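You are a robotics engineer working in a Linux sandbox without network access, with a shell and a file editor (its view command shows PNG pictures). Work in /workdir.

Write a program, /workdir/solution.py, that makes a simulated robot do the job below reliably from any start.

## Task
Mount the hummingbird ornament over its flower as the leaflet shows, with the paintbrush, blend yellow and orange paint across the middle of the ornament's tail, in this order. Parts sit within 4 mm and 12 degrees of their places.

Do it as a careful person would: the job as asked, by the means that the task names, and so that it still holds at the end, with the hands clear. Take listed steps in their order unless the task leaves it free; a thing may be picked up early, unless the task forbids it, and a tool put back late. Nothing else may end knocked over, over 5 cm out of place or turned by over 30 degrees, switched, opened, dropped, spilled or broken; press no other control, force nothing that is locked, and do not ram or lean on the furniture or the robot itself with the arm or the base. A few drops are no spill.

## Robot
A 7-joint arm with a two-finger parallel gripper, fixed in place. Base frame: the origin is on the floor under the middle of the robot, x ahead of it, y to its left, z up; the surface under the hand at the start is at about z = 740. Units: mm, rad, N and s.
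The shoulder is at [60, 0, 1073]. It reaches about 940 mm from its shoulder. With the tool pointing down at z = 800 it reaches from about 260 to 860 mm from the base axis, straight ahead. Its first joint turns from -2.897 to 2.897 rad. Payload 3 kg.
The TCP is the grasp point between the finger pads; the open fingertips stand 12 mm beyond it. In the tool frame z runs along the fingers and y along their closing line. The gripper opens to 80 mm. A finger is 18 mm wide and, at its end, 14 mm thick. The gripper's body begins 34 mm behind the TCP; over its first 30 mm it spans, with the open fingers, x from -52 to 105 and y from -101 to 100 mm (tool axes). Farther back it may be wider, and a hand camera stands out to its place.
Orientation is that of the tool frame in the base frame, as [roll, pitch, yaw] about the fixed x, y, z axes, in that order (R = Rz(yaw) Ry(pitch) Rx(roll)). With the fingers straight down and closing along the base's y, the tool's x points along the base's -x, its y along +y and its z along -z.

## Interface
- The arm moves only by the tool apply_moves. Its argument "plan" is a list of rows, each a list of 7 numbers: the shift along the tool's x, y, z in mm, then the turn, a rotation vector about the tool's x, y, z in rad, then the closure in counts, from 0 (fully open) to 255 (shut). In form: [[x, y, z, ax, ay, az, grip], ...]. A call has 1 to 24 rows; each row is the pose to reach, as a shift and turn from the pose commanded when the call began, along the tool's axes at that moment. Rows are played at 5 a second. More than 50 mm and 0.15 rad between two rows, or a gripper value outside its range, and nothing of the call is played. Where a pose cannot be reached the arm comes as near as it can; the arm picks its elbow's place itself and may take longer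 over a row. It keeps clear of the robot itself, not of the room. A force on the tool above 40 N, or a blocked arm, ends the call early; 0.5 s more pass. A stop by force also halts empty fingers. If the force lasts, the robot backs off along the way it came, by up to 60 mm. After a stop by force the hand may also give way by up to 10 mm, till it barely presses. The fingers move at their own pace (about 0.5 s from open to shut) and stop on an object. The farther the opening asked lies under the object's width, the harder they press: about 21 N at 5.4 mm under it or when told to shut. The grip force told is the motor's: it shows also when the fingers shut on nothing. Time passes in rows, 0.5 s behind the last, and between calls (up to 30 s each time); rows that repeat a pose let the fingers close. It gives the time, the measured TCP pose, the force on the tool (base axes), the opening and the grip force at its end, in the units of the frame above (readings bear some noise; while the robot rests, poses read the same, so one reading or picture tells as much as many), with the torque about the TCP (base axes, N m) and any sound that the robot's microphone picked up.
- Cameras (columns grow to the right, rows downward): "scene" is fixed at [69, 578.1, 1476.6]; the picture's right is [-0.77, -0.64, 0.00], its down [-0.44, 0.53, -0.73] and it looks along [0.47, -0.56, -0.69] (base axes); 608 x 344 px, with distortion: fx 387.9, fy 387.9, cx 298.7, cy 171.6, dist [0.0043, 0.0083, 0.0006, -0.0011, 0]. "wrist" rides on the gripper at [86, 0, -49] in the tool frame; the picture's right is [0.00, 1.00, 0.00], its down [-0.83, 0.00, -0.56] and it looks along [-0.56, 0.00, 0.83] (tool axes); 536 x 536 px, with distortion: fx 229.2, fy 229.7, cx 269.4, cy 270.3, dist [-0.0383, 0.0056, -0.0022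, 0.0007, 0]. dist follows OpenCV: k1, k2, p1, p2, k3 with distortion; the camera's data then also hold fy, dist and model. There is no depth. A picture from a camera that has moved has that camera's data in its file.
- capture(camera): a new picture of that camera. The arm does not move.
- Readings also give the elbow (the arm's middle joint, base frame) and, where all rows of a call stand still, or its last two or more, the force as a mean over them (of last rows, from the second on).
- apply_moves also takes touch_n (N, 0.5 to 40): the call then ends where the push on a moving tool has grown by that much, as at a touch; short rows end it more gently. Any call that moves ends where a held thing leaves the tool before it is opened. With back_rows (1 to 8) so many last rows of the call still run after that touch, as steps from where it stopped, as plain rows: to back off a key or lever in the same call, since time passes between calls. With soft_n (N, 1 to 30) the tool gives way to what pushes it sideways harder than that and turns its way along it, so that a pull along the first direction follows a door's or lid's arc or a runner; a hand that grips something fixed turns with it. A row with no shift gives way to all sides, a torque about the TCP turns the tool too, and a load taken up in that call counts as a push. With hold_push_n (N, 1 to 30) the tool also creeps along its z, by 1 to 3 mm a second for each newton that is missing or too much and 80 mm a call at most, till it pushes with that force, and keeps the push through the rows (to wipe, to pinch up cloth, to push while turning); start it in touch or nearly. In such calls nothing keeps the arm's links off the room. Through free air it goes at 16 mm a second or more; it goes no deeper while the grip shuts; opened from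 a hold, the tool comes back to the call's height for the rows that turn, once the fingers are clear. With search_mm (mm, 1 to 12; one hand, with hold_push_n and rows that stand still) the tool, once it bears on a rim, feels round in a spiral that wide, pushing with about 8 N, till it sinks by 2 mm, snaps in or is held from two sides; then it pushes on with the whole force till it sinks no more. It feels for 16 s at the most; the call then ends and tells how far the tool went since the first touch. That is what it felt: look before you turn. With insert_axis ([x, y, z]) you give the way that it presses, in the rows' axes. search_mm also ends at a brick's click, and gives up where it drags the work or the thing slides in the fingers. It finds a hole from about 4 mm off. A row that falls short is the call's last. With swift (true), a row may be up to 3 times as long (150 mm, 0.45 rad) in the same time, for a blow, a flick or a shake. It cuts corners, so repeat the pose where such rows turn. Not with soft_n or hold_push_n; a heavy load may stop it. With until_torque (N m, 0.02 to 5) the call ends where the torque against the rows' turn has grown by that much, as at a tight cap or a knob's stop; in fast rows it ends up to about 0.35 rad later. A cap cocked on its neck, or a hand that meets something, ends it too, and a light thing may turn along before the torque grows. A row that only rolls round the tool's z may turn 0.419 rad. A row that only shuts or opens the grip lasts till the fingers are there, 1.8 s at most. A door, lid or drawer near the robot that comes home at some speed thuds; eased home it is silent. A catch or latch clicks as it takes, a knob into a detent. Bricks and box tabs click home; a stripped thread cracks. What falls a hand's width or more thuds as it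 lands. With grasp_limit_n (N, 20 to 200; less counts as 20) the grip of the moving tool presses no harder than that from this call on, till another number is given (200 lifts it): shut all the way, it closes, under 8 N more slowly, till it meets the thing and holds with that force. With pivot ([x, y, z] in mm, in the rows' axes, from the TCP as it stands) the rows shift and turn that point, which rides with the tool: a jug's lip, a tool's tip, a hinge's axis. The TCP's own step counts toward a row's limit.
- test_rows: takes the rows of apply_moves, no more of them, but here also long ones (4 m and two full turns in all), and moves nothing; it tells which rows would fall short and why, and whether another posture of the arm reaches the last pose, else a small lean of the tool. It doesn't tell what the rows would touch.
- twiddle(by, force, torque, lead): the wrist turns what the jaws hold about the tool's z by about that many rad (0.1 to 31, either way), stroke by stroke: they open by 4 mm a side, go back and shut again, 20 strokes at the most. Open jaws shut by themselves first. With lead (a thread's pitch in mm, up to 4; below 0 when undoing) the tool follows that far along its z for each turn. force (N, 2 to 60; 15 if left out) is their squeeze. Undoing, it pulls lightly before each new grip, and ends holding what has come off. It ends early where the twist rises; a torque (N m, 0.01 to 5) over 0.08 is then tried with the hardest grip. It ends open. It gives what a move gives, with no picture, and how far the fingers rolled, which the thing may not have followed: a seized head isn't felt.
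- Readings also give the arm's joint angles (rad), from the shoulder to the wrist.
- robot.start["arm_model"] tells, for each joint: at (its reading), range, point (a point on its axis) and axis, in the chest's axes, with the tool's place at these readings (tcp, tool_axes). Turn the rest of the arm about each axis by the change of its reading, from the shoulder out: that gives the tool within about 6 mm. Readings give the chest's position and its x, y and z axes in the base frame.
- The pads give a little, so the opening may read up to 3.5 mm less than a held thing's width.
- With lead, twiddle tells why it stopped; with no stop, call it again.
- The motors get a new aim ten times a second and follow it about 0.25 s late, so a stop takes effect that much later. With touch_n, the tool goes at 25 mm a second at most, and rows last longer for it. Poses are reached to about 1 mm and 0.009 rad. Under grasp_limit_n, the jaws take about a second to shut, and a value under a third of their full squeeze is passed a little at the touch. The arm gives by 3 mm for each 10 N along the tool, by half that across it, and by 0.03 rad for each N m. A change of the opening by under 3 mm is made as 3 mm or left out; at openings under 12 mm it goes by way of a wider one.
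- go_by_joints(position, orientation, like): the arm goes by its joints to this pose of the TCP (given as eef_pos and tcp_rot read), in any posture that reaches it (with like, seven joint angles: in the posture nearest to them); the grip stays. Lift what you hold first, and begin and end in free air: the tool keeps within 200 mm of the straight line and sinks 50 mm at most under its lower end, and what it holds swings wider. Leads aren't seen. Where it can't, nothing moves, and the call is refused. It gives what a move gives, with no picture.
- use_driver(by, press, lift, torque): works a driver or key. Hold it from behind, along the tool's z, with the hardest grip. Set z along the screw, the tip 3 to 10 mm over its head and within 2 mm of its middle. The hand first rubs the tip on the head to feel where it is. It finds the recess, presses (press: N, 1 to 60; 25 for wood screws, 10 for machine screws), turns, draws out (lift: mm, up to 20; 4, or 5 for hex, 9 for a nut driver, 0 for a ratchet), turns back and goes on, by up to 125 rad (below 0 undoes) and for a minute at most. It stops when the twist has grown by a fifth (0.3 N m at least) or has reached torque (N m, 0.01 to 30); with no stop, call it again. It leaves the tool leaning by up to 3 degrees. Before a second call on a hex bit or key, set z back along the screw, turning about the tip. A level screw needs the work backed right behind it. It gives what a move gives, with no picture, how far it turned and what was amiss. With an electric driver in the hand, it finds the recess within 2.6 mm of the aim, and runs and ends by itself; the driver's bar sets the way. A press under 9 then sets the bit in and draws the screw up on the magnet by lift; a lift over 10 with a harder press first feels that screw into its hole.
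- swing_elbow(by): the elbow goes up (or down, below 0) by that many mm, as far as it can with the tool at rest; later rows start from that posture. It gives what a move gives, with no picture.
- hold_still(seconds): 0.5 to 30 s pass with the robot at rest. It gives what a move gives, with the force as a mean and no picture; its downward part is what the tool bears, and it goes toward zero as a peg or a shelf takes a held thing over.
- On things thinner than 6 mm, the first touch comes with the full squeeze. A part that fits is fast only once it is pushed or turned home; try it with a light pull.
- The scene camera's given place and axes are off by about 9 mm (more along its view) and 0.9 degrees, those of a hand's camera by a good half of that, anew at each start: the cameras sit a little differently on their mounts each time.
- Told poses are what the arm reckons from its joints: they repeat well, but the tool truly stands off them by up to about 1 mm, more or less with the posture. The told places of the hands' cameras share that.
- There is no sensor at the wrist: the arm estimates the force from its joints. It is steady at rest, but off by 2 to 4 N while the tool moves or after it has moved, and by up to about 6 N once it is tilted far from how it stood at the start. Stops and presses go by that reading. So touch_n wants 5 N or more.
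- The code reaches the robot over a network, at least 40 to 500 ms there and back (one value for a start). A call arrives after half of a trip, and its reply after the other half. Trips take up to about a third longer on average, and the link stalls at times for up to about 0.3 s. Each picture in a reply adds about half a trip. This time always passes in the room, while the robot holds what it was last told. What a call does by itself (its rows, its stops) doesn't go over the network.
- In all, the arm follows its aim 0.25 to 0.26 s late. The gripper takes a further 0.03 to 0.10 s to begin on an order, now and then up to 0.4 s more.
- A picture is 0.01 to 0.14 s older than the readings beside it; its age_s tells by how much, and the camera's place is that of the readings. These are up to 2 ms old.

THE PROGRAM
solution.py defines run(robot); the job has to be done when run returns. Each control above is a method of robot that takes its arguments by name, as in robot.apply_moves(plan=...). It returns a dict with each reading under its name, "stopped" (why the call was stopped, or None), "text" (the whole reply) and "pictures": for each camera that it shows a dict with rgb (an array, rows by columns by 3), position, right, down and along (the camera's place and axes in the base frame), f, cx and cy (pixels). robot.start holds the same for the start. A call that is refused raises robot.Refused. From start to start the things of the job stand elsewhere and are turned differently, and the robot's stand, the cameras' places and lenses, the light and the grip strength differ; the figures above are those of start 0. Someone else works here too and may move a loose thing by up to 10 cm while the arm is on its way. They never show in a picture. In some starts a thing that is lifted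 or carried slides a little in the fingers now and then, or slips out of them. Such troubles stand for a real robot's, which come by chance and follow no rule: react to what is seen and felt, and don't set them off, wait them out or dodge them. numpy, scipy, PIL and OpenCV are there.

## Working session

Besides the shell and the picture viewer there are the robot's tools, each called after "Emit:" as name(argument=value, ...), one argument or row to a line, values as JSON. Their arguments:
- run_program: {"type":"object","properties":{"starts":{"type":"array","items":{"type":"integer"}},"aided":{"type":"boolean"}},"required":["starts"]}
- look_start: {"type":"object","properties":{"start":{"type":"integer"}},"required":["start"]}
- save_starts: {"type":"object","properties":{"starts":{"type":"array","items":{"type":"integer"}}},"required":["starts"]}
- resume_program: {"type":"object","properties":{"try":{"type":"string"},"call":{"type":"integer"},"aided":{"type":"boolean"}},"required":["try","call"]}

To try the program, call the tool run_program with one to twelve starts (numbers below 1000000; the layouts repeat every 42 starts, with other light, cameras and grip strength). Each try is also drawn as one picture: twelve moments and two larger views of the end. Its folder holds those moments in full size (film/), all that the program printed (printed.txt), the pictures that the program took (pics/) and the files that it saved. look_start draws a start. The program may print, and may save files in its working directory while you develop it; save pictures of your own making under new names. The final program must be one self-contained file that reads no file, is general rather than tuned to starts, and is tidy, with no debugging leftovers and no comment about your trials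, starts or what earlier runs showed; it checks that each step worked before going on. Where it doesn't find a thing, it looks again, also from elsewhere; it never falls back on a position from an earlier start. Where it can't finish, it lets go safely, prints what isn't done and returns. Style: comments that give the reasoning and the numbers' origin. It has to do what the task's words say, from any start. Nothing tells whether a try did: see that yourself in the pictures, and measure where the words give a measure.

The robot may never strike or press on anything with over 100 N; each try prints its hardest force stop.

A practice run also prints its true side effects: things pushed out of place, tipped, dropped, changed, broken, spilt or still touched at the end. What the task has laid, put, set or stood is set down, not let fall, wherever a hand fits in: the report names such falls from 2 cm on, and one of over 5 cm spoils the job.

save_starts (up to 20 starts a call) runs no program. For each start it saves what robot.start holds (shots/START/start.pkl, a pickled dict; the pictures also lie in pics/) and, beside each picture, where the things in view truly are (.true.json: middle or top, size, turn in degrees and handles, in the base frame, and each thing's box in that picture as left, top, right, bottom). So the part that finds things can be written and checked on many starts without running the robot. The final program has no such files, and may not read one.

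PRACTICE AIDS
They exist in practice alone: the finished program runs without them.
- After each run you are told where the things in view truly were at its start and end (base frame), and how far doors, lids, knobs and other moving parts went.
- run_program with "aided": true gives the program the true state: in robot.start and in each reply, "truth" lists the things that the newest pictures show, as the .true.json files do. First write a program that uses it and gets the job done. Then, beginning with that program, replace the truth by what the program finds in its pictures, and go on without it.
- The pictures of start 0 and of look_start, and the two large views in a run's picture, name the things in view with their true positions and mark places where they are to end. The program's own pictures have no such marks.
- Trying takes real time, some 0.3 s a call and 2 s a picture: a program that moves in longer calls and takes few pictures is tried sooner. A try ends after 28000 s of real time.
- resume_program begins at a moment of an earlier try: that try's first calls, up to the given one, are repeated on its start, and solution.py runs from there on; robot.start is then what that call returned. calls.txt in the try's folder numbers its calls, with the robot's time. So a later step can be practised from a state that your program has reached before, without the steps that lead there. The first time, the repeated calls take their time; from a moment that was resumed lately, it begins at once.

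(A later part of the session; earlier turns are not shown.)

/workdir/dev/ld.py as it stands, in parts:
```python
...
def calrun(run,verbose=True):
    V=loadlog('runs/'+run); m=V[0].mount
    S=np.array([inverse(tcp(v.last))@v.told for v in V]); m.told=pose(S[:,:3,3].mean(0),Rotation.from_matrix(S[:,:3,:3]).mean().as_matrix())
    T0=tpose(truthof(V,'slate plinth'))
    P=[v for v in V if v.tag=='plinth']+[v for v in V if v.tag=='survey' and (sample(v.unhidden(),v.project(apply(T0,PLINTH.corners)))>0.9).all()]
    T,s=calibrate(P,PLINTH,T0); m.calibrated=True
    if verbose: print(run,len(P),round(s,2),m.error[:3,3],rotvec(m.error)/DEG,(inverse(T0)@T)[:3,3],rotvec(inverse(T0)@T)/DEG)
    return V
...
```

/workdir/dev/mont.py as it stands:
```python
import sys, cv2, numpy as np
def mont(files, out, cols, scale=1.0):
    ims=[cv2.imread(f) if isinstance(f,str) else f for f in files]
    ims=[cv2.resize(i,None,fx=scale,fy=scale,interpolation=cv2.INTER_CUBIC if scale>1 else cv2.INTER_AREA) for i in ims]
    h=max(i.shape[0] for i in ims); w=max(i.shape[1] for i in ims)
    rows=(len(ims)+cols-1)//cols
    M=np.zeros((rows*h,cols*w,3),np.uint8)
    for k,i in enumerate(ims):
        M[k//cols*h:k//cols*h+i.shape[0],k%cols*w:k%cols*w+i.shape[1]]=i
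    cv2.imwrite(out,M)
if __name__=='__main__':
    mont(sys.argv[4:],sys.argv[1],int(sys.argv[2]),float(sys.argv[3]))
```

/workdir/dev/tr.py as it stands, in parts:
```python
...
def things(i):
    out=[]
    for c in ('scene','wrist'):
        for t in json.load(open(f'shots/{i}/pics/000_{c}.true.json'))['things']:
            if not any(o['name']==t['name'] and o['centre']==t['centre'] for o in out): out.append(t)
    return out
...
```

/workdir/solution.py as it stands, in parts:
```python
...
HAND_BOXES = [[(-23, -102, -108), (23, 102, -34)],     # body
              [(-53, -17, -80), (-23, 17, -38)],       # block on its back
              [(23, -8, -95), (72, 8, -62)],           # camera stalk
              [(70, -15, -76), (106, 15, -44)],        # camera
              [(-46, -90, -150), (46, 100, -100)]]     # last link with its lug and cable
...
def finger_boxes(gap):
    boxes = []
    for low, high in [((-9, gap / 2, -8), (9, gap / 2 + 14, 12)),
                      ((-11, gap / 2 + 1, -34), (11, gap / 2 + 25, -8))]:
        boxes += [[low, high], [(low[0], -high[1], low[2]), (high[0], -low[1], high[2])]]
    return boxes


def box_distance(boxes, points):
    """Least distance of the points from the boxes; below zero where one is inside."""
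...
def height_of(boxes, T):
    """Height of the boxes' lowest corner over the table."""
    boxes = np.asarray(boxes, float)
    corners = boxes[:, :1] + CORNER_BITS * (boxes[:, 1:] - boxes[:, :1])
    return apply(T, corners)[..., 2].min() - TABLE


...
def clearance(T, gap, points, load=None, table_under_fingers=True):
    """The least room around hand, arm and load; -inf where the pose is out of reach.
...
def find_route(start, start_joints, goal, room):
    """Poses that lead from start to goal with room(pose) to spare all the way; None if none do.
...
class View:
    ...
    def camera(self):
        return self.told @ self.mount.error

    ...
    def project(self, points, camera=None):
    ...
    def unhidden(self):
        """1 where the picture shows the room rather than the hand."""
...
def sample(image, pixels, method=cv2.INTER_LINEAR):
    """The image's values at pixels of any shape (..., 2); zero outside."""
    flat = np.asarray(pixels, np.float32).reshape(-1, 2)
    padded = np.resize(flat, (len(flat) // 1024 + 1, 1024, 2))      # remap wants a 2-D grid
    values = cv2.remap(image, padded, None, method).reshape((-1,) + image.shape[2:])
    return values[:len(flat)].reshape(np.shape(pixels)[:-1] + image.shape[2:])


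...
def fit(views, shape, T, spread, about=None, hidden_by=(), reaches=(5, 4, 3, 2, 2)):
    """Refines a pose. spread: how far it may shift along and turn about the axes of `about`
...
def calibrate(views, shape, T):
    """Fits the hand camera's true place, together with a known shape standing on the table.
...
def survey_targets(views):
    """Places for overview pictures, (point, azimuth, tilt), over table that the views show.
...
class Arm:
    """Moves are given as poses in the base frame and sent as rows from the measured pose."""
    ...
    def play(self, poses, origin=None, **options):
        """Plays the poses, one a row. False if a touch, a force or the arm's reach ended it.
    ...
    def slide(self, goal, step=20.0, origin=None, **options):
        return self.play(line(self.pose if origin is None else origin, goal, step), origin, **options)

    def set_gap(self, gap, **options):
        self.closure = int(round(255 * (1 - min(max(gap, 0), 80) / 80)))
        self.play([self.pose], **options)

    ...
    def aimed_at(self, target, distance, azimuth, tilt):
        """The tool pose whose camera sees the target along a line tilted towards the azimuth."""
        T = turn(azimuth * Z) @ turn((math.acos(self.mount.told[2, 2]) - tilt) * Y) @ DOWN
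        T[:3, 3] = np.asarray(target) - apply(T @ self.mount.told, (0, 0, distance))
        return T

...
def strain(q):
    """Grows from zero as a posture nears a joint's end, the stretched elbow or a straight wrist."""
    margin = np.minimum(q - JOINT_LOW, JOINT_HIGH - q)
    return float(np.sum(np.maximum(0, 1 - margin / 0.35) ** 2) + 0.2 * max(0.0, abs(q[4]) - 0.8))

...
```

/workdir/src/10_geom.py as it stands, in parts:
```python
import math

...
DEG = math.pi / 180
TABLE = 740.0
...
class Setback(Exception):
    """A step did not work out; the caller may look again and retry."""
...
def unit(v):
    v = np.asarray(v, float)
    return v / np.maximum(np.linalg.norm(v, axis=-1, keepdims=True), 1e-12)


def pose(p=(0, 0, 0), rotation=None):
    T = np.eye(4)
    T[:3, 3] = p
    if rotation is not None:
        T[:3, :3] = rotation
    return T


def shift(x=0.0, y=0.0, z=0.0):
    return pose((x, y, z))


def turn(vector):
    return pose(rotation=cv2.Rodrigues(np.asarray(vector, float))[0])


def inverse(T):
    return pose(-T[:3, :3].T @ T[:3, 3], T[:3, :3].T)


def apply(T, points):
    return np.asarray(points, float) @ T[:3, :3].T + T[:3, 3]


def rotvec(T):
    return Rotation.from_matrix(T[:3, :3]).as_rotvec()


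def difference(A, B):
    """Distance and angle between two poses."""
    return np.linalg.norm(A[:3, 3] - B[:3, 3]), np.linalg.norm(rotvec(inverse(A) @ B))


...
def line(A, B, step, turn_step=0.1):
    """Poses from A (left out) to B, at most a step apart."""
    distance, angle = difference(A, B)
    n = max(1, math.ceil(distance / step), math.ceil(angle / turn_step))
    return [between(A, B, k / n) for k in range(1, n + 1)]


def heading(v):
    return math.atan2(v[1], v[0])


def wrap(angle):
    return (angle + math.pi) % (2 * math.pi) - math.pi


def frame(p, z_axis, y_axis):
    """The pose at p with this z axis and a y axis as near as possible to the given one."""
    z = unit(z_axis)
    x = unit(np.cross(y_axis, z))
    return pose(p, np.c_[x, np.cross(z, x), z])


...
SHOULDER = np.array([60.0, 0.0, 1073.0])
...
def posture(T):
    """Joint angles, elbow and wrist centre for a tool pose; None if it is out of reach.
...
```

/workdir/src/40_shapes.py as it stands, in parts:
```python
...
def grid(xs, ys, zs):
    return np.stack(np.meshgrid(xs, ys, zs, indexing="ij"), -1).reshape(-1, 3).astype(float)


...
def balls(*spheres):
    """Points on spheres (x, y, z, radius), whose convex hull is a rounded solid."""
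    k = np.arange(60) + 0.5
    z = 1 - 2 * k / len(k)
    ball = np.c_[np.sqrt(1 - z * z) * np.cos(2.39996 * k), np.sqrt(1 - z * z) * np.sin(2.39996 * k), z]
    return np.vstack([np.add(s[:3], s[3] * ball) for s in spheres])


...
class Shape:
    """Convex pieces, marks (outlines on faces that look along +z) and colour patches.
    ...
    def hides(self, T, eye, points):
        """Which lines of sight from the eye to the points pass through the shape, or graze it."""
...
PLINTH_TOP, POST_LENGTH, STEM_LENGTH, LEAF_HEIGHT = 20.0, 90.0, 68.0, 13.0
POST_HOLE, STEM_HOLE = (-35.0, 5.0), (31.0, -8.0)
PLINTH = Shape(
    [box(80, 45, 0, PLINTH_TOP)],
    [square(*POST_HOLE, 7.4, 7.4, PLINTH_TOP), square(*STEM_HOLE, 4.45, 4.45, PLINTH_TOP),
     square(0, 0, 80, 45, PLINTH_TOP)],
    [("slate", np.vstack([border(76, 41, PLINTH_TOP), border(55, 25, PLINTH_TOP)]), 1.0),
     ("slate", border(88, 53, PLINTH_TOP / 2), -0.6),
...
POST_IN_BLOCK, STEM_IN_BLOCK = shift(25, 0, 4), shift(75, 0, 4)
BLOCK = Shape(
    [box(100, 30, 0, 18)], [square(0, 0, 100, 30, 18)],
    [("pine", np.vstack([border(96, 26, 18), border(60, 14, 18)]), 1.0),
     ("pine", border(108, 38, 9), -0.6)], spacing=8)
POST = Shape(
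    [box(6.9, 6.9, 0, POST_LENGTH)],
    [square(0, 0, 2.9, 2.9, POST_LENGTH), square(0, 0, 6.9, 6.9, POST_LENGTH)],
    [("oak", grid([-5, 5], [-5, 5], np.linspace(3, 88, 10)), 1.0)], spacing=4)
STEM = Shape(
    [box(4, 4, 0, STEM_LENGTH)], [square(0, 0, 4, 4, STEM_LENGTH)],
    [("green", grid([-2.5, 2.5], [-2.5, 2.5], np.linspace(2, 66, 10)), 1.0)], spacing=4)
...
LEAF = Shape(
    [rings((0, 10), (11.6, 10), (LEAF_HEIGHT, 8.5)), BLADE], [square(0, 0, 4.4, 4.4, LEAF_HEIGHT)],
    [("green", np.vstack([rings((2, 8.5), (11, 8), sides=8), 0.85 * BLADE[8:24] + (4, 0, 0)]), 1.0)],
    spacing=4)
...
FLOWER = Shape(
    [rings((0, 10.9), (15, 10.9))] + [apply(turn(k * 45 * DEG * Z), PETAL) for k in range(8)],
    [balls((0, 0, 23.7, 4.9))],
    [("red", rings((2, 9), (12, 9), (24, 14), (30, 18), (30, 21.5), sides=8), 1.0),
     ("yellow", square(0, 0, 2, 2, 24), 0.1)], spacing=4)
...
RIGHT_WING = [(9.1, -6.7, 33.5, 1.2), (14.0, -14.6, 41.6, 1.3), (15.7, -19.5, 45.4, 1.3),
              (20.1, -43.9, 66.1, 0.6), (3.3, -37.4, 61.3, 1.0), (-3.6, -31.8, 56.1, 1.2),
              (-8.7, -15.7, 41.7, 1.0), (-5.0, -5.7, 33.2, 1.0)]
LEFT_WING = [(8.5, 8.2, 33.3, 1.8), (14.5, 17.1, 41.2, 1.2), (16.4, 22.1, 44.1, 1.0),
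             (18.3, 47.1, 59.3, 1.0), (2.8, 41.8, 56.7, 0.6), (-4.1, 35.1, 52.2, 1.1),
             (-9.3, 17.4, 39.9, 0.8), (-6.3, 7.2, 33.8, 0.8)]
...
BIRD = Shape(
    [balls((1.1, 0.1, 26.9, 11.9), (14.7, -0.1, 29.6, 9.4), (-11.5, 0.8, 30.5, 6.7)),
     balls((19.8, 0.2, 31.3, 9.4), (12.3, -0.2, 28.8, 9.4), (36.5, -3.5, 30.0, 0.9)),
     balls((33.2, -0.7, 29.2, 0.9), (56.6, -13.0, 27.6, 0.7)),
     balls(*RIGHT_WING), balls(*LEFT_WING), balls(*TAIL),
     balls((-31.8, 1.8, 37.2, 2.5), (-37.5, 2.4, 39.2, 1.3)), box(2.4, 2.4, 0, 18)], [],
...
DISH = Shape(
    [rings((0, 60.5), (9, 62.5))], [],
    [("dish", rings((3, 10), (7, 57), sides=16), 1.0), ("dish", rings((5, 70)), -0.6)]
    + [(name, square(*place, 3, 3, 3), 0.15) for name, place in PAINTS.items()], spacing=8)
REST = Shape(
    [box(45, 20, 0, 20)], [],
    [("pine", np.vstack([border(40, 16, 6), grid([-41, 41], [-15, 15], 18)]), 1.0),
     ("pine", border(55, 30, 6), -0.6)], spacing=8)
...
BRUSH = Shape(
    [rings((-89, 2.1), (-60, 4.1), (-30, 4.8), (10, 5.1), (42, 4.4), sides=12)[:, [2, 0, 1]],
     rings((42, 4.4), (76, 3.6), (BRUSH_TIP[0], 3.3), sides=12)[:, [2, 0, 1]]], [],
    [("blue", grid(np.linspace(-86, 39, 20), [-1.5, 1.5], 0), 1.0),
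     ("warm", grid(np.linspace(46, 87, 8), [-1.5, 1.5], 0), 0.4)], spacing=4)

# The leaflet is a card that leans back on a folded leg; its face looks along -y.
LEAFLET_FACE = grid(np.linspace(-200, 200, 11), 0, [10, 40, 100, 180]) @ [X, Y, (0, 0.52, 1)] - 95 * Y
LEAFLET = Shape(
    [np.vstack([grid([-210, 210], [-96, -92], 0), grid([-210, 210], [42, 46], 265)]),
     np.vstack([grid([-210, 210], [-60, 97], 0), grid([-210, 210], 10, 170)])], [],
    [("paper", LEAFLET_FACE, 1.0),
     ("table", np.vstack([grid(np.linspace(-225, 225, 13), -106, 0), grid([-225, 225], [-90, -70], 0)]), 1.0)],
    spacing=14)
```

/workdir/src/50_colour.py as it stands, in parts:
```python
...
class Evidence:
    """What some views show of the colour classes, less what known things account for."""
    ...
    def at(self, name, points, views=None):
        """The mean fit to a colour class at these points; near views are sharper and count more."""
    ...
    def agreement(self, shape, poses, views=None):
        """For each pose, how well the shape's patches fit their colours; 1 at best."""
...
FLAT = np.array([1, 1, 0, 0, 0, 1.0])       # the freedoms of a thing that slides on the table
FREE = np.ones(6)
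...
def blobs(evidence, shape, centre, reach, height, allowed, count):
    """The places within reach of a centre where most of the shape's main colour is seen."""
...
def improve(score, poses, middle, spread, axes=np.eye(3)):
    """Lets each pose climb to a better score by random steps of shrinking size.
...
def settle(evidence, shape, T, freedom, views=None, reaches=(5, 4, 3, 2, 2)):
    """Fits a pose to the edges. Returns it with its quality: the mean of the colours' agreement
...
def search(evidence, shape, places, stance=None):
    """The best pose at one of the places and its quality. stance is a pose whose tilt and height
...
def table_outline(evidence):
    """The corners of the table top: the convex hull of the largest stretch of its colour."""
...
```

View /workdir/dev/a.png

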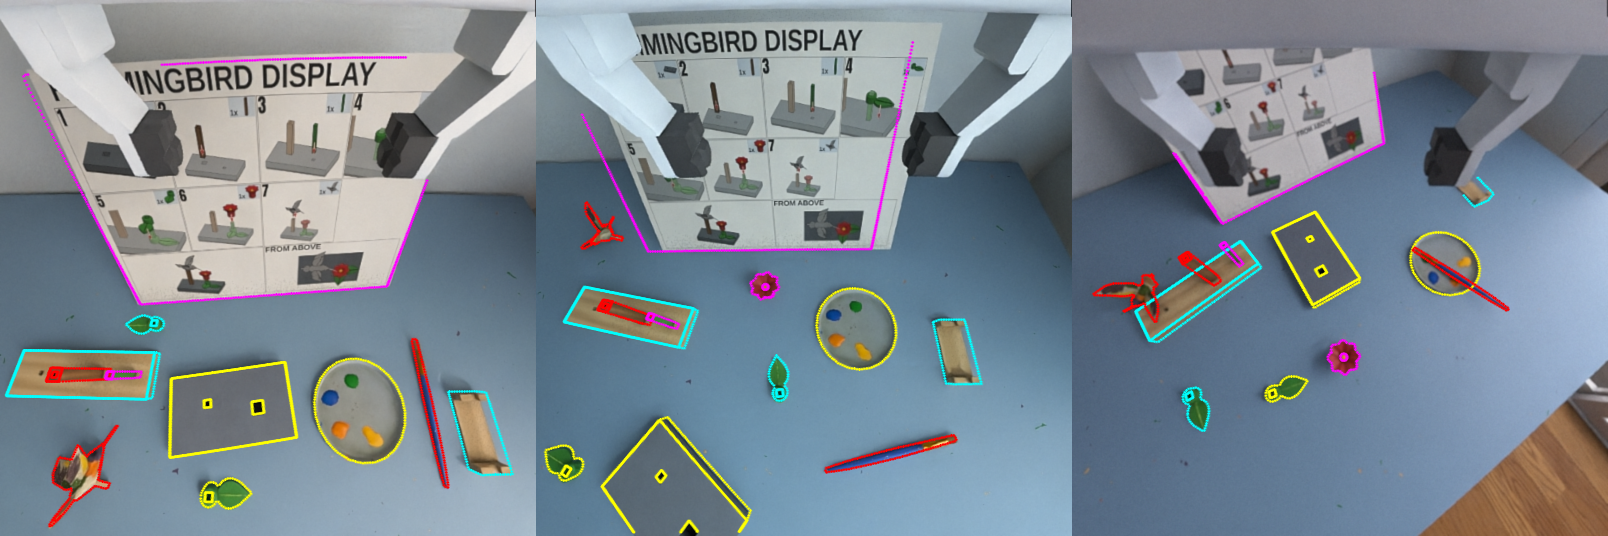

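```bash
cd /workdir && python3 - <<'E'
s=open('/workdir/src/40_shapes.py').read()
old=s[s.index('# The leaflet is a card'):]
new='''# The leaflet is a card that leans back on a folded leg; its face looks along -y.
LEAFLET_FACE = grid([-203, -190, -170, -140, -50, 50, 140, 170, 190, 203], 0, [8, 30, 70, 130])
LEAFLET = Shape(
    [np.vstack([grid([-210, 210], [-96, -92], 0), grid([-210, 210], [42, 46], 265)]),
     np.vstack([grid([-210, 210], [-60, 97], 0), grid([-210, 210], 10, 170)])], [],
    [("paper", LEAFLET_FACE @ [X, Y, (0, 0.52, 1)] - 95 * Y, 1.0),
     ("table", grid(np.linspace(-210, 210, 9), [-103, -115], 0), 0.6),
     ("table", grid([-270, -245, -228, -217, 217, 228, 245, 270], [-95, -85], 0), 0.6)], spacing=14)
'''
s=s.replace(old,new)
open('/workdir/src/40_shapes.py','w').write(s)
E
cat > src/70_scene.py <<'E'


# ---------------------------------------------------------------------------------------------
# Where things are
# ---------------------------------------------------------------------------------------------

# In the order in which they are looked for: what is found no longer misleads the later ones.
SHAPES = {"leaflet": LEAFLET, "plinth": PLINTH, "block": BLOCK, "post": POST, "stem": STEM,
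          "dish": DISH, "rest": REST, "brush": BRUSH, "flower": FLOWER, "lower leaf": LEAF,
          "upper leaf": LEAF, "bird": BIRD}
ALWAYS_FLAT = ("leaflet", "plinth", "block", "dish", "rest")
GOOD = 0.62         # quality: true poses reach 0.7 to 1, false ones stay under 0.55


def upright(T):
    return T[2, 2] > math.cos(6 * DEG)


class Scene:
    def __init__(self, fixed_camera):
        self.poses = {}
        self.mounted = []       # the parts that ride on the plinth
        self.table = None
        self.fixtures = balls((*fixed_camera, 70))

    def known(self, *but):
        return [(SHAPES[name], T) for name, T in self.poses.items() if name not in but]

    def cloud(self, *but):
        return np.vstack([self.fixtures] + [apply(T, shape.cloud) for shape, T in self.known(*but)])

    def middle(self, name):
        return apply(self.poses[name], SHAPES[name].middle)

    def note(self, name, T):
        if name == "brush":
            # It is round, so the roll about its length is chosen with its y level.
            T = pose(T[:3, 3], frame(T[:3, 3], T[:3, 0], np.cross(Z, T[:3, 0]))[:3, [2, 1, 0]] * (1, 1, -1))
        if name == "plinth":
            for part in self.mounted:
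                self.poses[part] = T @ inverse(self.poses[name]) @ self.poses[part]
        self.poses[name] = T

    def on_table(self, points, margin=10):
        return (points[:, :2] @ self.table.equations[:, :2].T + self.table.equations[:, 2]).max(1) < -margin

    def ground(self, place):
        """The height of what a thing at this place would lie on."""
        tops = [T[2, 3] + SHAPES[name].corners[:, 2].max() for name, T in self.poses.items()
                if name in ("plinth", "block")
                and (np.abs(apply(inverse(T), place))[:2] < SHAPES[name].corners.max(0)[:2]).all()]
        return max(tops, default=TABLE)

    def seek(self, name, views, centre=SHOULDER, reach=1150):
        """Searches the views for a thing within reach of a centre; returns pose and quality."""
        shape, evidence = SHAPES[name], Evidence(views, self.known(name))
        height = TABLE + (60 if name == "leaflet" else min(shape.middle[2], 15) + 3)
        places = blobs(evidence, shape, centre, reach, height, self.on_table, 6 if name == "leaflet" else 4)
        stance = self.poses.get(name, shift(z=TABLE + (5 if name == "brush" else 0)))
        T, quality = search(evidence, shape, places, stance)
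        # How a thing is tilted only shows in several views of a calibrated camera.
        may_lie = name == "bird" or (name not in ALWAYS_FLAT and views[0].mount.calibrated)
        if may_lie and len(views) > 1 and quality < 0.82:
            places = [place + (self.ground(place) - TABLE) * Z for place in places[:2]]
            other, other_quality = search(evidence, shape, places)
            if other_quality > quality + 0.04:
                return other, other_quality
        return T, quality

    def chart(self, views):
        """Finds all things in the overview pictures, well enough to keep clear of them."""
        self.table = table_outline(Evidence(views))
        self.poses = {}
        for name in SHAPES:
            if name in self.poses:
                continue
            T, quality = self.seek(name, views)
            # Until the camera is calibrated, the edges of several views do not quite meet.
            if quality > GOOD - 0.15:
                self.note(name, T)
                if name == "block":
                    self.stock_block(Evidence(views))

    def stock_block(self, evidence):
        """The block is the same both ways round, but for the post and the stem in it."""
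        slots = {"post": POST_IN_BLOCK, "stem": STEM_IN_BLOCK}
        ways = [self.poses["block"] @ turn(angle * Z) for angle in (0, math.pi)]
        T = max(ways, key=lambda T: sum(evidence.agreement(SHAPES[n], T @ slots[n]) for n in slots))
        self.poses["block"] = T
        for name, slot in slots.items():
            if evidence.agreement(SHAPES[name], T @ slot) > 0.15:
                self.poses[name] = T @ slot

    def add_wall(self):
        """Takes the table's edge behind the leaflet for a wall."""
        back = self.poses["leaflet"][:3, 1]
        corners = cv2.boxPoints(cv2.minAreaRect(self.table.points[self.table.vertices].astype(np.float32)))
        k = np.argmax((corners + np.roll(corners, -1, 0)) @ back[:2])
        edge = np.linspace(corners[k], corners[(k + 1) % 4], 70)
        wall = [np.c_[edge, np.full(len(edge), z)] for z in np.arange(TABLE, 1300, 25)]
        self.fixtures = np.vstack([self.fixtures] + wall)

    def watch(self, view, hiding=()):
        """Follows things that someone has moved: those that this view shows to be gone."""
        evidence = Evidence([view])
        for name, T in list(self.poses.items()):
            shape = SHAPES[name]
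            points = apply(T, shape.patches[0][1])
            if name in self.mounted + ["leaflet"] or np.linalg.norm(points[0] - view.camera[:3, 3]) > 450:
                continue
            visible = sample(view.unhidden(), view.project(points)) > 0.99
            for other, other_pose in self.known(name) + list(hiding):
                visible &= ~other.hides(other_pose, view.camera[:3, 3], points)
            if visible.mean() > 0.6 and evidence.at(shape.patches[0][0], points[visible]).mean() < 0.5:
                found, quality = self.seek(name, [view], self.middle(name), 130)
                if quality > GOOD + 0.1:
                    self.note(name, found)
E
cat > src/72_grasps.py <<'E'


# ---------------------------------------------------------------------------------------------
# How each part may be held, and where it goes
# ---------------------------------------------------------------------------------------------

Grasp = collections.namedtuple("Grasp", "tool width opening cost")      # tool: in the part's frame


def grasps_at(shape, centre, closing, width, cost=0.0, depths=(0, 4)):
    """All ways to pinch a shape at one spot: from all round the closing line, with the camera
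    on either side, and with the spot some depths out from the TCP towards the fingertips."""
    found = []
    opening = max(width + 14, 22)
    start = np.cross(closing, X if abs(unit(closing)[0]) < 0.7 else Y)
    for side, roll, depth in itertools.product((1, -1), range(0, 360, 10), depths):
        tool = frame(centre, start, side * np.asarray(closing)) @ turn(roll * DEG * Y) @ shift(z=-depth)
        points = apply(inverse(tool), shape.cloud)
        if box_distance(HAND_BOXES, points) > 3 and box_distance(finger_boxes(width + 5), points) > 0.2:
            found.append(Grasp(tool, width, opening, cost + 0.04 * depth))
    return found


def wing_grasps(wing, cost):
    points = np.array(wing)[:, :3]
    normal = np.linalg.svd(points - points.mean(0))[2][2]
    # Near the root, where the wing is broad and the bird's weight has little lever.
    spots = [(1 - out) * points[[1, 6]].mean(0) + out * points[[3, 4, 5]].mean(0) for out in (0.35, 0.55)]
    return [g for k, spot in enumerate(spots) for g in grasps_at(BIRD, spot, normal, 3, cost + 0.1 * k)]


@functools.cache
def grasps_of(shape):
    level = [np.array([math.cos(a), math.sin(a), 0]) for a in np.arange(8) * math.pi / 8]
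    if shape is POST:
        return [g for d in (X, Y) for z, cost in [(78, 0), (62, 0.2)]
                for g in grasps_at(shape, z * Z, d, 14, cost, (0, 5))]
    if shape is STEM:
        return [g for d in (X, Y) for z in (8, 60) for g in grasps_at(shape, z * Z, d, 8, 0, (0, 5))]
    if shape is LEAF:
        return grasps_at(shape, 8 * Z, Y, 20, 0, (5.5, 7.5, 9.5))
    if shape is FLOWER:
        return ([g for d in level[1::2] for g in grasps_at(shape, 27 * Z, d, 44, 0, (0, 3))]
                + [g for d in level for g in grasps_at(shape, 6 * Z, d, 22, 0.5, (6,))])
    if shape is BIRD:
        return (wing_grasps(RIGHT_WING, 0) + wing_grasps(LEFT_WING, 0)
                + grasps_at(shape, (20, 0, 31), Y, 19, 0.3, (3, 6)))
    return [g for x in (10, -5, -25) for g in grasps_at(shape, x * X, Y, 10, abs(x - 10) / 60, (8, 9.5))]


# holder: what it goes into or onto. place: its seat in the holder's frame, as the leaflet shows.
# travel: how far it slides from the first contact to the seat. turns: what leaves it the same.
Seat = collections.namedtuple("Seat", "holder place travel turns")
HOLE_DEPTH, FLOWER_SOCKET, POST_SOCKET = 14.0, 10.0, 12.0
QUARTERS = [turn(k * 90 * DEG * Z) for k in range(4)]
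END_OVER_END = shift(z=STEM_LENGTH) @ turn(math.pi * X)
SEATS = {
    "post": Seat("plinth", shift(*POST_HOLE, PLINTH_TOP - HOLE_DEPTH), HOLE_DEPTH, QUARTERS),
    "stem": Seat("plinth", shift(*STEM_HOLE, PLINTH_TOP - HOLE_DEPTH), HOLE_DEPTH,
                 QUARTERS + [T @ END_OVER_END for T in QUARTERS]),
    "lower leaf": Seat("stem", shift(z=HOLE_DEPTH), STEM_LENGTH - HOLE_DEPTH, [np.eye(4)]),
    "upper leaf": Seat("stem", shift(z=HOLE_DEPTH + LEAF_HEIGHT), STEM_LENGTH - HOLE_DEPTH - LEAF_HEIGHT,
                       [turn(-90 * DEG * Z)]),
    "flower": Seat("stem", shift(z=STEM_LENGTH - FLOWER_SOCKET), FLOWER_SOCKET,
                   [turn(k * 45 * DEG * Z) for k in range(8)]),
    "bird": Seat("post", shift(z=POST_LENGTH - POST_SOCKET), POST_SOCKET, [np.eye(4)]),
}
APPROACH = 45.0     # the hand comes in, and leaves, along its fingers over this length
HOVER = 12.0        # from this high the camera sees under the part to the mouth of its seat


def pose_cost(T, grasp, points):
    """The cost of gripping or letting go at this tool pose; inf if the hand cannot."""
    fingers = finger_boxes(grasp.opening)
    if T[2, 2] > 0.1 or height_of(fingers, T) < 0.7 or height_of(HAND_BOXES, T) < 4:
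        return math.inf
    least, worst = math.inf, 0.0
    for back, needed in [(0, 1.5), (15, 1.5), (30, 1.5), (APPROACH, 4)]:
        there = T @ shift(z=-back)
        room = clearance(there, grasp.opening, points, table_under_fingers=False)
        if room < needed:
            return math.inf
        least, worst = min(least, room), max(worst, strain(posture(there)[0]))
    if posture(shift(z=60) @ T) is None:
        return math.inf
    return worst + 0.5 * math.acos(-T[2, 2]) ** 2 + 0.08 * max(0.0, 8 - least)
E
cat > src/75_job.py <<'E'


# ---------------------------------------------------------------------------------------------
# Looking, taking and putting down
# ---------------------------------------------------------------------------------------------

class Handler:
    def __init__(self, robot):
        self.arm = Arm(robot)
        self.scene = Scene(robot.start["pictures"]["scene"]["position"])
        self.held = self.grasp = self.grip = None       # grip: the held thing's pose in the tool frame

    def room(self):
        points, gap = self.scene.cloud(), self.arm.gap
        load = (SHAPES[self.held], self.grip) if self.held else None
        return lambda T: clearance(T, gap, points, load)

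    def go(self, T):
        self.arm.go(T, self.room())

    def look(self):
        view = self.arm.look()
        if view.mount.calibrated:
            self.scene.watch(view, self.load(view))
        return view

    def load(self, view):
        return [(SHAPES[self.held], view.tool @ self.grip)] if self.held else []

    def look_at(self, target, distance=170, tilt=10, side=0):
        """A picture from as near to the given distance and angles (degrees) as the arm gets."""
        outward, options = heading(target - SHOULDER), []
        for a, t, extra in itertools.product(range(-180, 180, 15), range(0, 80, 10), (0, 40, 90, 160)):
            T = self.arm.aimed_at(target, distance + extra, outward + a * DEG, t * DEG)
            found = posture(T)
            if found is not None:
                cost = abs(wrap((a - side) * DEG)) + abs(t - tilt) / 40 + extra / 80 + strain(found[0])
                options.append((cost, T))
        room = self.room()
        for _, T in sorted(options, key=lambda option: option[0]):
            if room(T) > 22 and find_route(self.arm.pose, self.arm.joints, T, room):
                self.go(T)
                return self.look()
        raise Setback("no place to look from")

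    def overview(self):
        """Pictures of the whole table, taken from high above all things."""
        azimuth = heading(self.arm.pose[:3, 3] - SHOULDER)
        first = apply(shift(SHOULDER[0], 0, TABLE) @ turn(azimuth * Z), 470 * X)
        self.go(self.arm.aimed_at(first, 480, azimuth, 10 * DEG))
        views, visited = [self.arm.look()], [first]
        while True:
            targets = [target for target in survey_targets(Evidence(views))
                       if np.linalg.norm(visited - target[0], axis=1).min() > 60]
            if not targets:
                return views
            place, azimuth, tilt = min(targets, key=lambda t: np.linalg.norm(t[0] - visited[-1]))
            visited.append(place)
            T = self.arm.aimed_at(place, 420, azimuth, tilt)
            if self.room()(T) > 30:
                self.go(T)
                views.append(self.arm.look())

    def get_bearings(self):
        """Charts the table, calibrates the hand camera on the plinth, and charts it again."""
        scene, views = self.scene, self.overview()
        scene.chart(views)
        for name in ("leaflet", "plinth"):
            if name not in scene.poses:
                raise Setback(f"the {name} is not to be seen")
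        scene.add_wall()
        close = [self.look_at(scene.middle("plinth") + 10 * Z, *angles) for angles in [
            (220, 20, -60), (150, 10, -90), (150, 45, 0), (150, 10, 90), (160, 40, 60)]]
        T = scene.poses["plinth"]
        wide = [view for view in views
                if sample(view.unhidden(), view.project(apply(T, PLINTH.corners))).min() > 0.9]
        # From far to near, since the camera's error shifts the nearest pictures most.
        T, _ = calibrate(wide + close[:1], PLINTH, T)
        T, support = calibrate(wide + close, PLINTH, T)
        if support < 0.7:
            raise Setback("the hand camera could not be calibrated")
        self.arm.mount.calibrated = True
        scene.chart(views + close)

    def find(self, name, near=None):
        """Gets a thing's pose from close pictures: at its last place, then all over the table."""
        scene, shape = self.scene, SHAPES[name]
        near = scene.middle(name) if name in scene.poses else near
        for _ in range(3):
            views = []
            for tilt, side in [] if near is None else [(15, 0), (40, 60), (40, -60)]:
                views.append(self.look_at(near, 175, tilt, side))
                T, quality = self.refit(name, views)
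                if quality < 0.8:
                    T, quality = max((T, quality), scene.seek(name, views, near, 200), key=lambda e: e[1])
                if quality > GOOD:
                    near = apply(T, shape.middle)
                    # One picture does for a thing that stands; the others have to be triangulated.
                    if len(views) == 3 or (quality > 0.75 and (len(views) == 2 or self.stands(name, T))):
                        scene.note(name, T)
                        return
            T, quality = scene.seek(name, self.overview())
            near = apply(T, shape.middle) if quality > GOOD - 0.15 else None
        raise Setback(f"the {name} is not to be found")

    def stands(self, name, T):
        return name in ALWAYS_FLAT or (name not in ("bird", "brush") and upright(T) and T[2, 3] < TABLE + 7)

    def refit(self, name, views):
        """Refines a known pose; one view cannot tell height and tilt, so it leaves them."""
        T = self.scene.poses.get(name)
        if T is None:
            return None, 0.0
        freedom = FLAT if len(views) == 1 or self.stands(name, T) else FREE
        return settle(Evidence(views, self.scene.known(name)), SHAPES[name], T, freedom, views)

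    def choose_grasp(self, name, use_cost):
        """The cheapest grasp for taking a thing and using it, and how it is to be used.

        use_cost(grasp) gives (cost, use). Returns None if no grasp does for both."""
        T, points = self.scene.poses[name], self.scene.cloud(name)
        options = [(grasp.cost + pose_cost(T @ grasp.tool, grasp, points), grasp)
                   for grasp in grasps_of(SHAPES[name])]
        best, choice = math.inf, None
        for cost, grasp in sorted(options, key=lambda option: option[0]):
            if cost >= best:
                break
            more, use = use_cost(grasp)
            if cost + more < best:
                best, choice = cost + more, (grasp, use)
        return choice

    def take(self, name, grasp):
        arm, scene = self.arm, self.scene
        planned = scene.poses[name]
        arm.set_gap(grasp.opening)
        self.go(planned @ grasp.tool @ shift(z=-APPROACH))
        view = self.look()
        T, quality = self.refit(name, [view])
        distance, angle = difference(T, planned)
        if quality < GOOD or distance > 8 or angle > 12 * DEG:
            raise Setback(f"the {name} is not where it was")
        scene.note(name, T)
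        goal = scene.poses[name] @ grasp.tool
        way = line(view.tool, goal @ shift(z=-30), 8) + line(goal @ shift(z=-30), goal, 3)
        arm.play(way, view.tool, touch_n=8)
        if difference(arm.pose, goal)[0] > 3:
            arm.slide(arm.pose @ shift(z=-30))
            raise Setback(f"the fingers met something on their way to the {name}")
        # Closing centres the part between the pads and lines it up with them; the rest of the
        # arm's error stays in the grip.
        error = inverse(goal) @ arm.look().tool
        arm.set_gap(0, grasp_limit_n=GRIP_FORCE)
        self.grip = inverse(grasp.tool @ shift(error[0, 3], 0, error[2, 3]) @ turn(rotvec(error)[1] * Y))
        self.held, self.grasp = name, grasp
        del scene.poses[name]
        if abs(arm.gap - grasp.width + 1.5) > 5:
            self.let_go()
            raise Setback(f"the fingers did not close on the {name}")
        start = arm.pose
        lifted = arm.play(line(start, shift(z=20) @ start, 3) + line(shift(z=20) @ start, shift(z=42) @ start, 8))
        if not lifted:
            raise Setback(f"the {name} did not come up")
        self.check_grip(self.look())

    def check_grip(self, view):
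        """Fits the held thing's pose in the hand. It may have slid along the pads or turned
        between them, while its other freedoms are small."""
        shape, evidence = SHAPES[self.held], Evidence([view])
        tool = view.tool
        before = tool @ self.grip
        tight = np.array([0.7, 0.3, 0.7, 0.012, 0.02, 0.012]) * (3 if self.held == "bird" else 1)
        loose = np.maximum(tight, (6, 0, 6, 0, 0.25, 0))

        def rated(T, spread):
            T, support = fit([view], shape, T, spread, tool, reaches=(6, 4, 3, 2, 2))
            return T, (support + self.seen_share(evidence, T)) / 2

        T, quality = rated(before, tight)
        if quality < 0.85:
            def score(poses):
                moved = np.linalg.norm(poses[..., :3, :3] @ shape.middle + poses[..., :3, 3]
                                       - apply(before, shape.middle), axis=-1)
                return evidence.agreement(shape, poses) - 0.003 * moved

            found, _ = improve(score, [before] * 6, apply(inverse(before), tool[:3, 3]), loose, tool[:3, :3])
            other, other_quality = max((rated(start, loose / 2) for start in [before, *found]), key=lambda e: e[1])
            if other_quality > quality + 0.05:
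                T, quality = other, other_quality
        if quality < GOOD - 0.1:
            raise Setback(f"the {self.held} is not as it should be in the fingers")
        self.grip = inverse(tool) @ T

    def seen_share(self, evidence, T):
        """How much of the held thing has its colour, counting only what the fingers leave in view."""
        view, (colour, points, _) = evidence.views[0], SHAPES[self.held].patches[0]
        points = apply(T, points)
        visible = sample(view.unhidden(), view.project(points)) > 0.99
        return float(evidence.at(colour, points[visible]).mean()) if visible.sum() > 2 else 0.0

    def let_go(self):
        """Opens the fingers and draws the hand back along them."""
        arm = self.arm
        self.scene.note(self.held, arm.pose @ self.grip)
        self.held = None
        arm.set_gap(self.grasp.opening)
        start = arm.pose
        arm.play(line(start, start @ shift(z=-20), 4) + line(start @ shift(z=-20), start @ shift(z=-APPROACH), 9))
E
cat > src/80_mount.py <<'E'


# ---------------------------------------------------------------------------------------------
# Mounting the parts
# ---------------------------------------------------------------------------------------------

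class Assembler(Handler):
    def seat_pose(self, name):
        seat = SEATS[name]
        return self.scene.poses[seat.holder] @ seat.place

    def seat_cost(self, name, grasp, turns, points):
        """The cost of mounting with a grasp, and how: (turn, height of release over the seat)."""
        best = (math.inf, None)
        seat = SEATS[name]
        for way in turns:
            T = self.seat_pose(name) @ way @ grasp.tool
            if clearance(shift(z=seat.travel + HOVER + 10) @ T, grasp.width, points) < 3:
                continue
            # The palm may meet the stem before a leaf is down; the leaf then slides the rest.
            for early in (0, 4, 8) if SHAPES[name] is LEAF else (0,):
                cost = pose_cost(shift(z=early) @ T, grasp, points) + 0.06 * early
                if cost < best[0]:
                    best = (cost, (way, early))
        return best

    def sight_holder(self, name, view):
        """Updates plinth and holder from the picture that also shows the held part, so that the
        camera's remaining error is the same for both."""
        scene, holder = self.scene, SEATS[name].holder
        evidence = Evidence([view], scene.known("plinth") + self.load(view))
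        T, support = fit([view], PLINTH, scene.poses["plinth"], (3, 3, 0, 0, 0, 0.05),
                         hidden_by=evidence.known, reaches=(8, 5, 3, 2, 2))
        if support < 0.5:
            raise Setback("the plinth is not where it was")
        scene.note("plinth", T)
        if holder != "plinth":
            # Post and stem have 1 mm of play in their holes, and may lean within it.
            scene.poses[holder], support = fit(
                [view], SHAPES[holder], scene.poses[holder], (0.4, 0.4, 0, 0.015, 0.015, 0.03),
                hidden_by=scene.known(holder) + self.load(view), reaches=(5, 3, 2, 2))
        return support

    def align(self, name, way):
        """Brings the held part over the mouth of its seat; returns the last view."""
        for _ in range(4):
            view = self.look()
            self.check_grip(view)
            self.sight_holder(name, view)
            goal = self.tool_at(name, way, SEATS[name].travel + HOVER)
            distance, angle = difference(view.tool @ self.grip, goal @ self.grip)
            if distance < 1.0 and angle < 1.5 * DEG:
                break
            self.arm.slide(goal, 4, view.tool)
        return view

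    def tool_at(self, name, way, height):
        return self.seat_pose(name) @ shift(z=height) @ way @ inverse(self.grip)

    def height_over_seat(self, name, way):
        return apply(inverse(self.seat_pose(name)), (self.arm.pose @ self.grip @ inverse(way))[:3, 3])[2]

    def insert(self, name, way, early):
        arm, travel = self.arm, SEATS[name].travel
        self.go(self.tool_at(name, way, travel + HOVER + 10))
        view = self.align(name, way)
        stops = [view.tool] + [self.tool_at(name, way, h) for h in (travel + 7, travel + 2, travel - 6)]
        # Slowly past the mouth: at 1 mm a row, the arm's lag adds only some 4 N to a touch.
        entered = arm.play([T for a, b, step in zip(stops, stops[1:], (2, 2, 1)) for T in line(a, b, step)],
                           view.tool, touch_n=6)
        if not entered and self.height_over_seat(name, way) > travel - 3:
            down = -arm.pose[:3, :3].T @ self.seat_pose(name)[:3, 2]
            arm.play([arm.pose] * 3, hold_push_n=8, search_mm=4, insert_axis=down.tolist())
        left = self.height_over_seat(name, way)
        if left > travel - 3:
            arm.slide(shift(z=HOVER) @ arm.pose, 4)
            raise Setback(f"the {name} did not find its seat")
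        axis = self.seat_pose(name)[:3, 2]
        arm.slide(shift(*(-(left - (early or -3)) * axis)) @ arm.pose, 1.5, touch_n=7)
        self.let_go()

    def mount(self, name):
        scene = self.scene
        self.find(name)
        points = scene.cloud(name)
        choice = self.choose_grasp(name, lambda grasp: self.seat_cost(name, grasp, SEATS[name].turns, points))
        if choice is None:
            raise Setback(f"no way to hold the {name}")
        grasp, (way, early) = choice
        self.take(name, grasp)
        self.insert(name, way, early)
        scene.poses[name] = self.seat_pose(name) @ (way if name not in ("post", "stem") else np.eye(4))
        scene.mounted.append(name)
E
sed -i 's/^import math$/import collections\nimport functools\nimport itertools\nimport math/; /least_squares/d' src/10_geom.py
sed -i 's/^HOVER = 12.0 /GRIP_FORCE = 25.0\nHOVER = 12.0 /' src/72_grasps.py
cat > dev/trace.py <<'E'

import pickle,time
LOG=[]; TAG=['survey']; T0=time.time()
np.set_printoptions(precision=2,suppress=True,linewidth=170)
TN={'leaflet':'leaflet','plinth':'slate plinth','block':'drying block','post':'oak post','stem':'flower stem','dish':'paint dish','rest':'brush rest','brush':'paintbrush','flower':'clay flower','lower leaf':'clay leaf','upper leaf':'clay leaf','bird':'hummingbird ornament'}
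JOB=[None]
def f6(T): return f"{T[:3,3].round(2).tolist()} {(rotvec(T)/DEG).round(1).tolist()}"
class Spy:
    def __init__(s,r): s.r=r; s.n=0; s.start=r.start; s.Refused=r.Refused
    def __getattr__(s,k):
        f=getattr(s.r,k)
        def g(**kw):
            s.n+=1; r=f(**kw)
            if k=='capture':
                j=JOB[0]
                if kw['camera']=='wrist': LOG.append(dict(tag=TAG[0],n=s.n,pic=r['pictures']['wrist'],last={k:x for k,x in j.arm.reading.items() if k not in('pictures','truth')},truth=r.get('truth'),poses=dict(j.scene.poses),held=j.held,grip=j.grip,error=j.arm.mount.error.copy(),told=j.arm.mount.told.copy(),mounted=list(j.scene.mounted)))
            else:
                o={a:b for a,b in kw.items() if a not in('plan','position','orientation','like','insert_axis')}
                if o or r['stopped'] or 'out of reach' in r['text'] or k!='apply_moves':
                    print(f"    #{s.n} {k if k!='apply_moves' else len(kw['plan'])} {o} -> z{r['eef_pos'][2]:.1f} gap{r['finger_gap']} F{r['contact_force']} {str(r['stopped'])[:90] if r['stopped'] else ''}"+(' OUT OF REACH' if 'out of reach' in r['text'] else '')+(' | '+r['text'].split('\n')[0][:260] if 'search_mm' in kw else ''))
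            return r
        return g
def wrapm(cls,name,before=None,after=None):
    f=getattr(cls,name)
    def g(self,*a,**k):
        x=before(self,*a,**k) if before else None
        r=f(self,*a,**k)
        if after: after(self,r,x,*a,**k)
        return r
    setattr(cls,name,g)
def terr(name,T):
    ts=[t for t in (LOG[-1]['truth'] or []) if t['name']==TN[name]]
    if not ts: return ''
    c=apply(T,SHAPES[name].middle); t=min(ts,key=lambda t:np.linalg.norm(c-t['centre']))
    return f"truth d{(c-t['centre']).round(1).tolist()} yaw{t['yaw']} tilt{t['tilt']} z{t['foot_top_z']}"
def tag(t): TAG[0]=t
wrapm(Handler,'__init__',after=lambda s,r,x,rob: JOB.__setitem__(0,s))
wrapm(Handler,'overview',before=lambda s: tag('survey'),after=lambda s,r,x: tag('plinth'))
wrapm(Handler,'get_bearings',after=lambda s,r,x: print('bearings',len(LOG),'cam',f6(s.arm.mount.error),'missing',[n for n in SHAPES if n not in s.scene.poses]))
wrapm(Handler,'find',before=lambda s,n,*a: tag('find '+n),after=lambda s,r,x,n,*a: print(f'found {n} p{len(LOG)-1}',s.scene.middle(n).round(0).tolist(),f'tilt {math.acos(min(1,s.scene.poses[n][2,2]))/DEG:.0f}',terr(n,s.scene.poses[n])))
wrapm(Handler,'take',before=lambda s,n,g: (tag('take '+n),print(f'  take {n} #{s.arm.robot.n} at',g.tool[:3,3].round(1).tolist(),'z',g.tool[:3,2].round(2).tolist(),'y',g.tool[:3,1].round(2).tolist())))
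wrapm(Handler,'check_grip',before=lambda s,v: s.grip,after=lambda s,r,x,v: print(f'    grip p{len(LOG)-1}',f6(s.grip@inverse(x)),terr(s.held,v.tool@s.grip)))
wrapm(Assembler,'insert',before=lambda s,n,w,e: (tag('insert '+n),print(f'  insert {n} #{s.arm.robot.n} early {e}')))
wrapm(Assembler,'sight_holder',before=lambda s,n,v: s.scene.poses[SEATS[n].holder],after=lambda s,r,x,n,v: print(f'    holder {r:.2f}',f6(inverse(x)@s.scene.poses[SEATS[n].holder])))
wrapm(Assembler,'height_over_seat',after=lambda s,r,x,n,w: print(f'    over seat {r:.1f}'))
wrapm(Handler,'let_go',before=lambda s: print(f'    let go #{s.arm.robot.n}',(s.arm.pose@s.grip)[:3,3].round(1).tolist()))
wrapm(Scene,'watch',before=lambda s,*a: dict(s.poses),after=lambda s,r,x,*a: [print('    WATCH moved',n,round(difference(x[n],s.poses[n])[0])) for n in x if x[n] is not s.poses[n]])
_run=run
def run(robot):
    try: _run(Spy(robot))
    finally:
        pickle.dump(LOG,open('log.pkl','wb')); print('pictures',len(LOG),'real',round(time.time()-T0),'robot',JOB[0].arm.reading['time_s'])
E
cat > src/90_run.py <<'E'


def run(robot):
    job = Assembler(robot)
    job.get_bearings()
    for name in SEATS:
        job.mount(name)
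    job.look_at(job.scene.middle("plinth") + 60 * Z, 200, 50)
E
cat > build.sh <<'E'
#!/bin/sh
# build.sh [final]
cd /workdir
if [ "$1" = final ]; then cat src/[1-9]*.py > solution.py; else cat src/[1-9]*.py dev/trace.py $1 > solution.py; fi
python3 -c "import ast;ast.parse(open('solution.py').read())"
E
chmod +x build.sh; ./build.sh
cat > dev/p1.py <<'E'
exec(open('/workdir/dev/ld.py').read())
for run in sys.argv[1:]:
    V=calrun(run,False); W=[v for v in V if v.tag in('survey','plinth')]
    S=Scene((0,600,1500)); S.chart(W); S.add_wall()
    J=Assembler.__new__(Assembler); J.scene=S
    print(run,'wall',S.fixtures[60].round(),S.fixtures[129].round(),'leaflet',S.poses['leaflet'][:3,3].round())
    for name in SEATS:
        t0=time.time(); pts=S.cloud(name); G=grasps_of(SHAPES[name])
        c=J.choose_grasp(name,lambda g:J.seat_cost(name,g,SEATS[name].turns,pts))
        if c is None: print(name,len(G),'NONE',sum(pose_cost(S.poses[name]@g.tool,g,pts)<9 for g in G)); way=SEATS[name].turns[0]
        else:
            g,(way,early)=c; print(name,len(G),g.tool[:3,3],'z',g.tool[:3,2],'y',g.tool[:3,1],early,round(pose_cost(S.poses[name]@g.tool,g,pts),2),round(J.seat_cost(name,g,SEATS[name].turns,pts)[0],2),f'{time.time()-t0:.1f}s')
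        S.poses[name]=J.seat_pose(name)@(way if name not in('post','stem') else np.eye(4))
E
python3 dev/p1.py 009_start3 009_start13 009_start24
```

```text
009_start3 wall [ 980. -550.  740.] [980. 630. 740.] leaflet [857.  13. 740.]
post 408 [ 0.  0. 78.] z [ 0.   -0.17 -0.98] y [-1.  0.  0.] 0 0.02 0.02 1.6s
stem 424 [ 0.  0. 60.] z [ 0.   -0.17 -0.98] y [-1.  0.  0.] 0 0.02 0.04 1.0s
lower leaf 167 NONE 0
upper leaf 167 NONE 0
flower 968 [ 0.  0. 27.] z [-0.32 -0.13 -0.94] y [-0.38  0.92  0.  ] 0 0.06 0.06 1.3s
bird 287 [  4.03 -23.04  48.48] z [ 0.34  0.71 -0.62] y [-0.   -0.66 -0.75] 0 0.01 0.41 1.0s
009_start13 wall [1080. -500.  740.] [1080.  680.  740.] leaflet [943.  54. 740.]
post 408 [ 0.  0. 78.] z [ 0.   -0.17 -0.98] y [-1.  0.  0.] 0 0.02 0.02 1.2s
stem 424 [ 0.  0. 60.] z [ 0.   -0.17 -0.98] y [-1.  0.  0.] 0 0.02 0.02 0.7s
lower leaf 167 [ 3.25  0.   16.93] z [-0.34  0.   -0.94] y [0. 1. 0.] 8 0.06 0.67 0.2s
upper leaf 167 [ 4.75  0.   16.23] z [-0.5   0.   -0.87] y [0. 1. 0.] 0 0.14 0.14 0.2s
flower 968 [ 0.  0. 27.] z [ 0.07 -0.16 -0.98] y [-0.92 -0.38  0.  ] 0 0.02 0.02 1.6s
bird 287 NONE 0
009_start24 wall [1050. 1080.  740.] [-130. 1080.  740.] leaflet [486. 962. 740.]
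post 408 [ 0.  0. 78.] z [ 0.  0. -1.] y [-1.  0.  0.] 0 0.0 0.0 1.2s
stem 424 [ 0.  0. 60.] z [ 0.34  0.   -0.94] y [0. 1. 0.] 0 0.06 0.06 0.6s
lower leaf 167 NONE 18
upper leaf 167 NONE 13
flower 968 [ 0.  0. 27.] z [-0.07  0.16 -0.98] y [0.92 0.38 0.  ] 0 0.02 0.02 1.0s
bird 287 NONE 0
```

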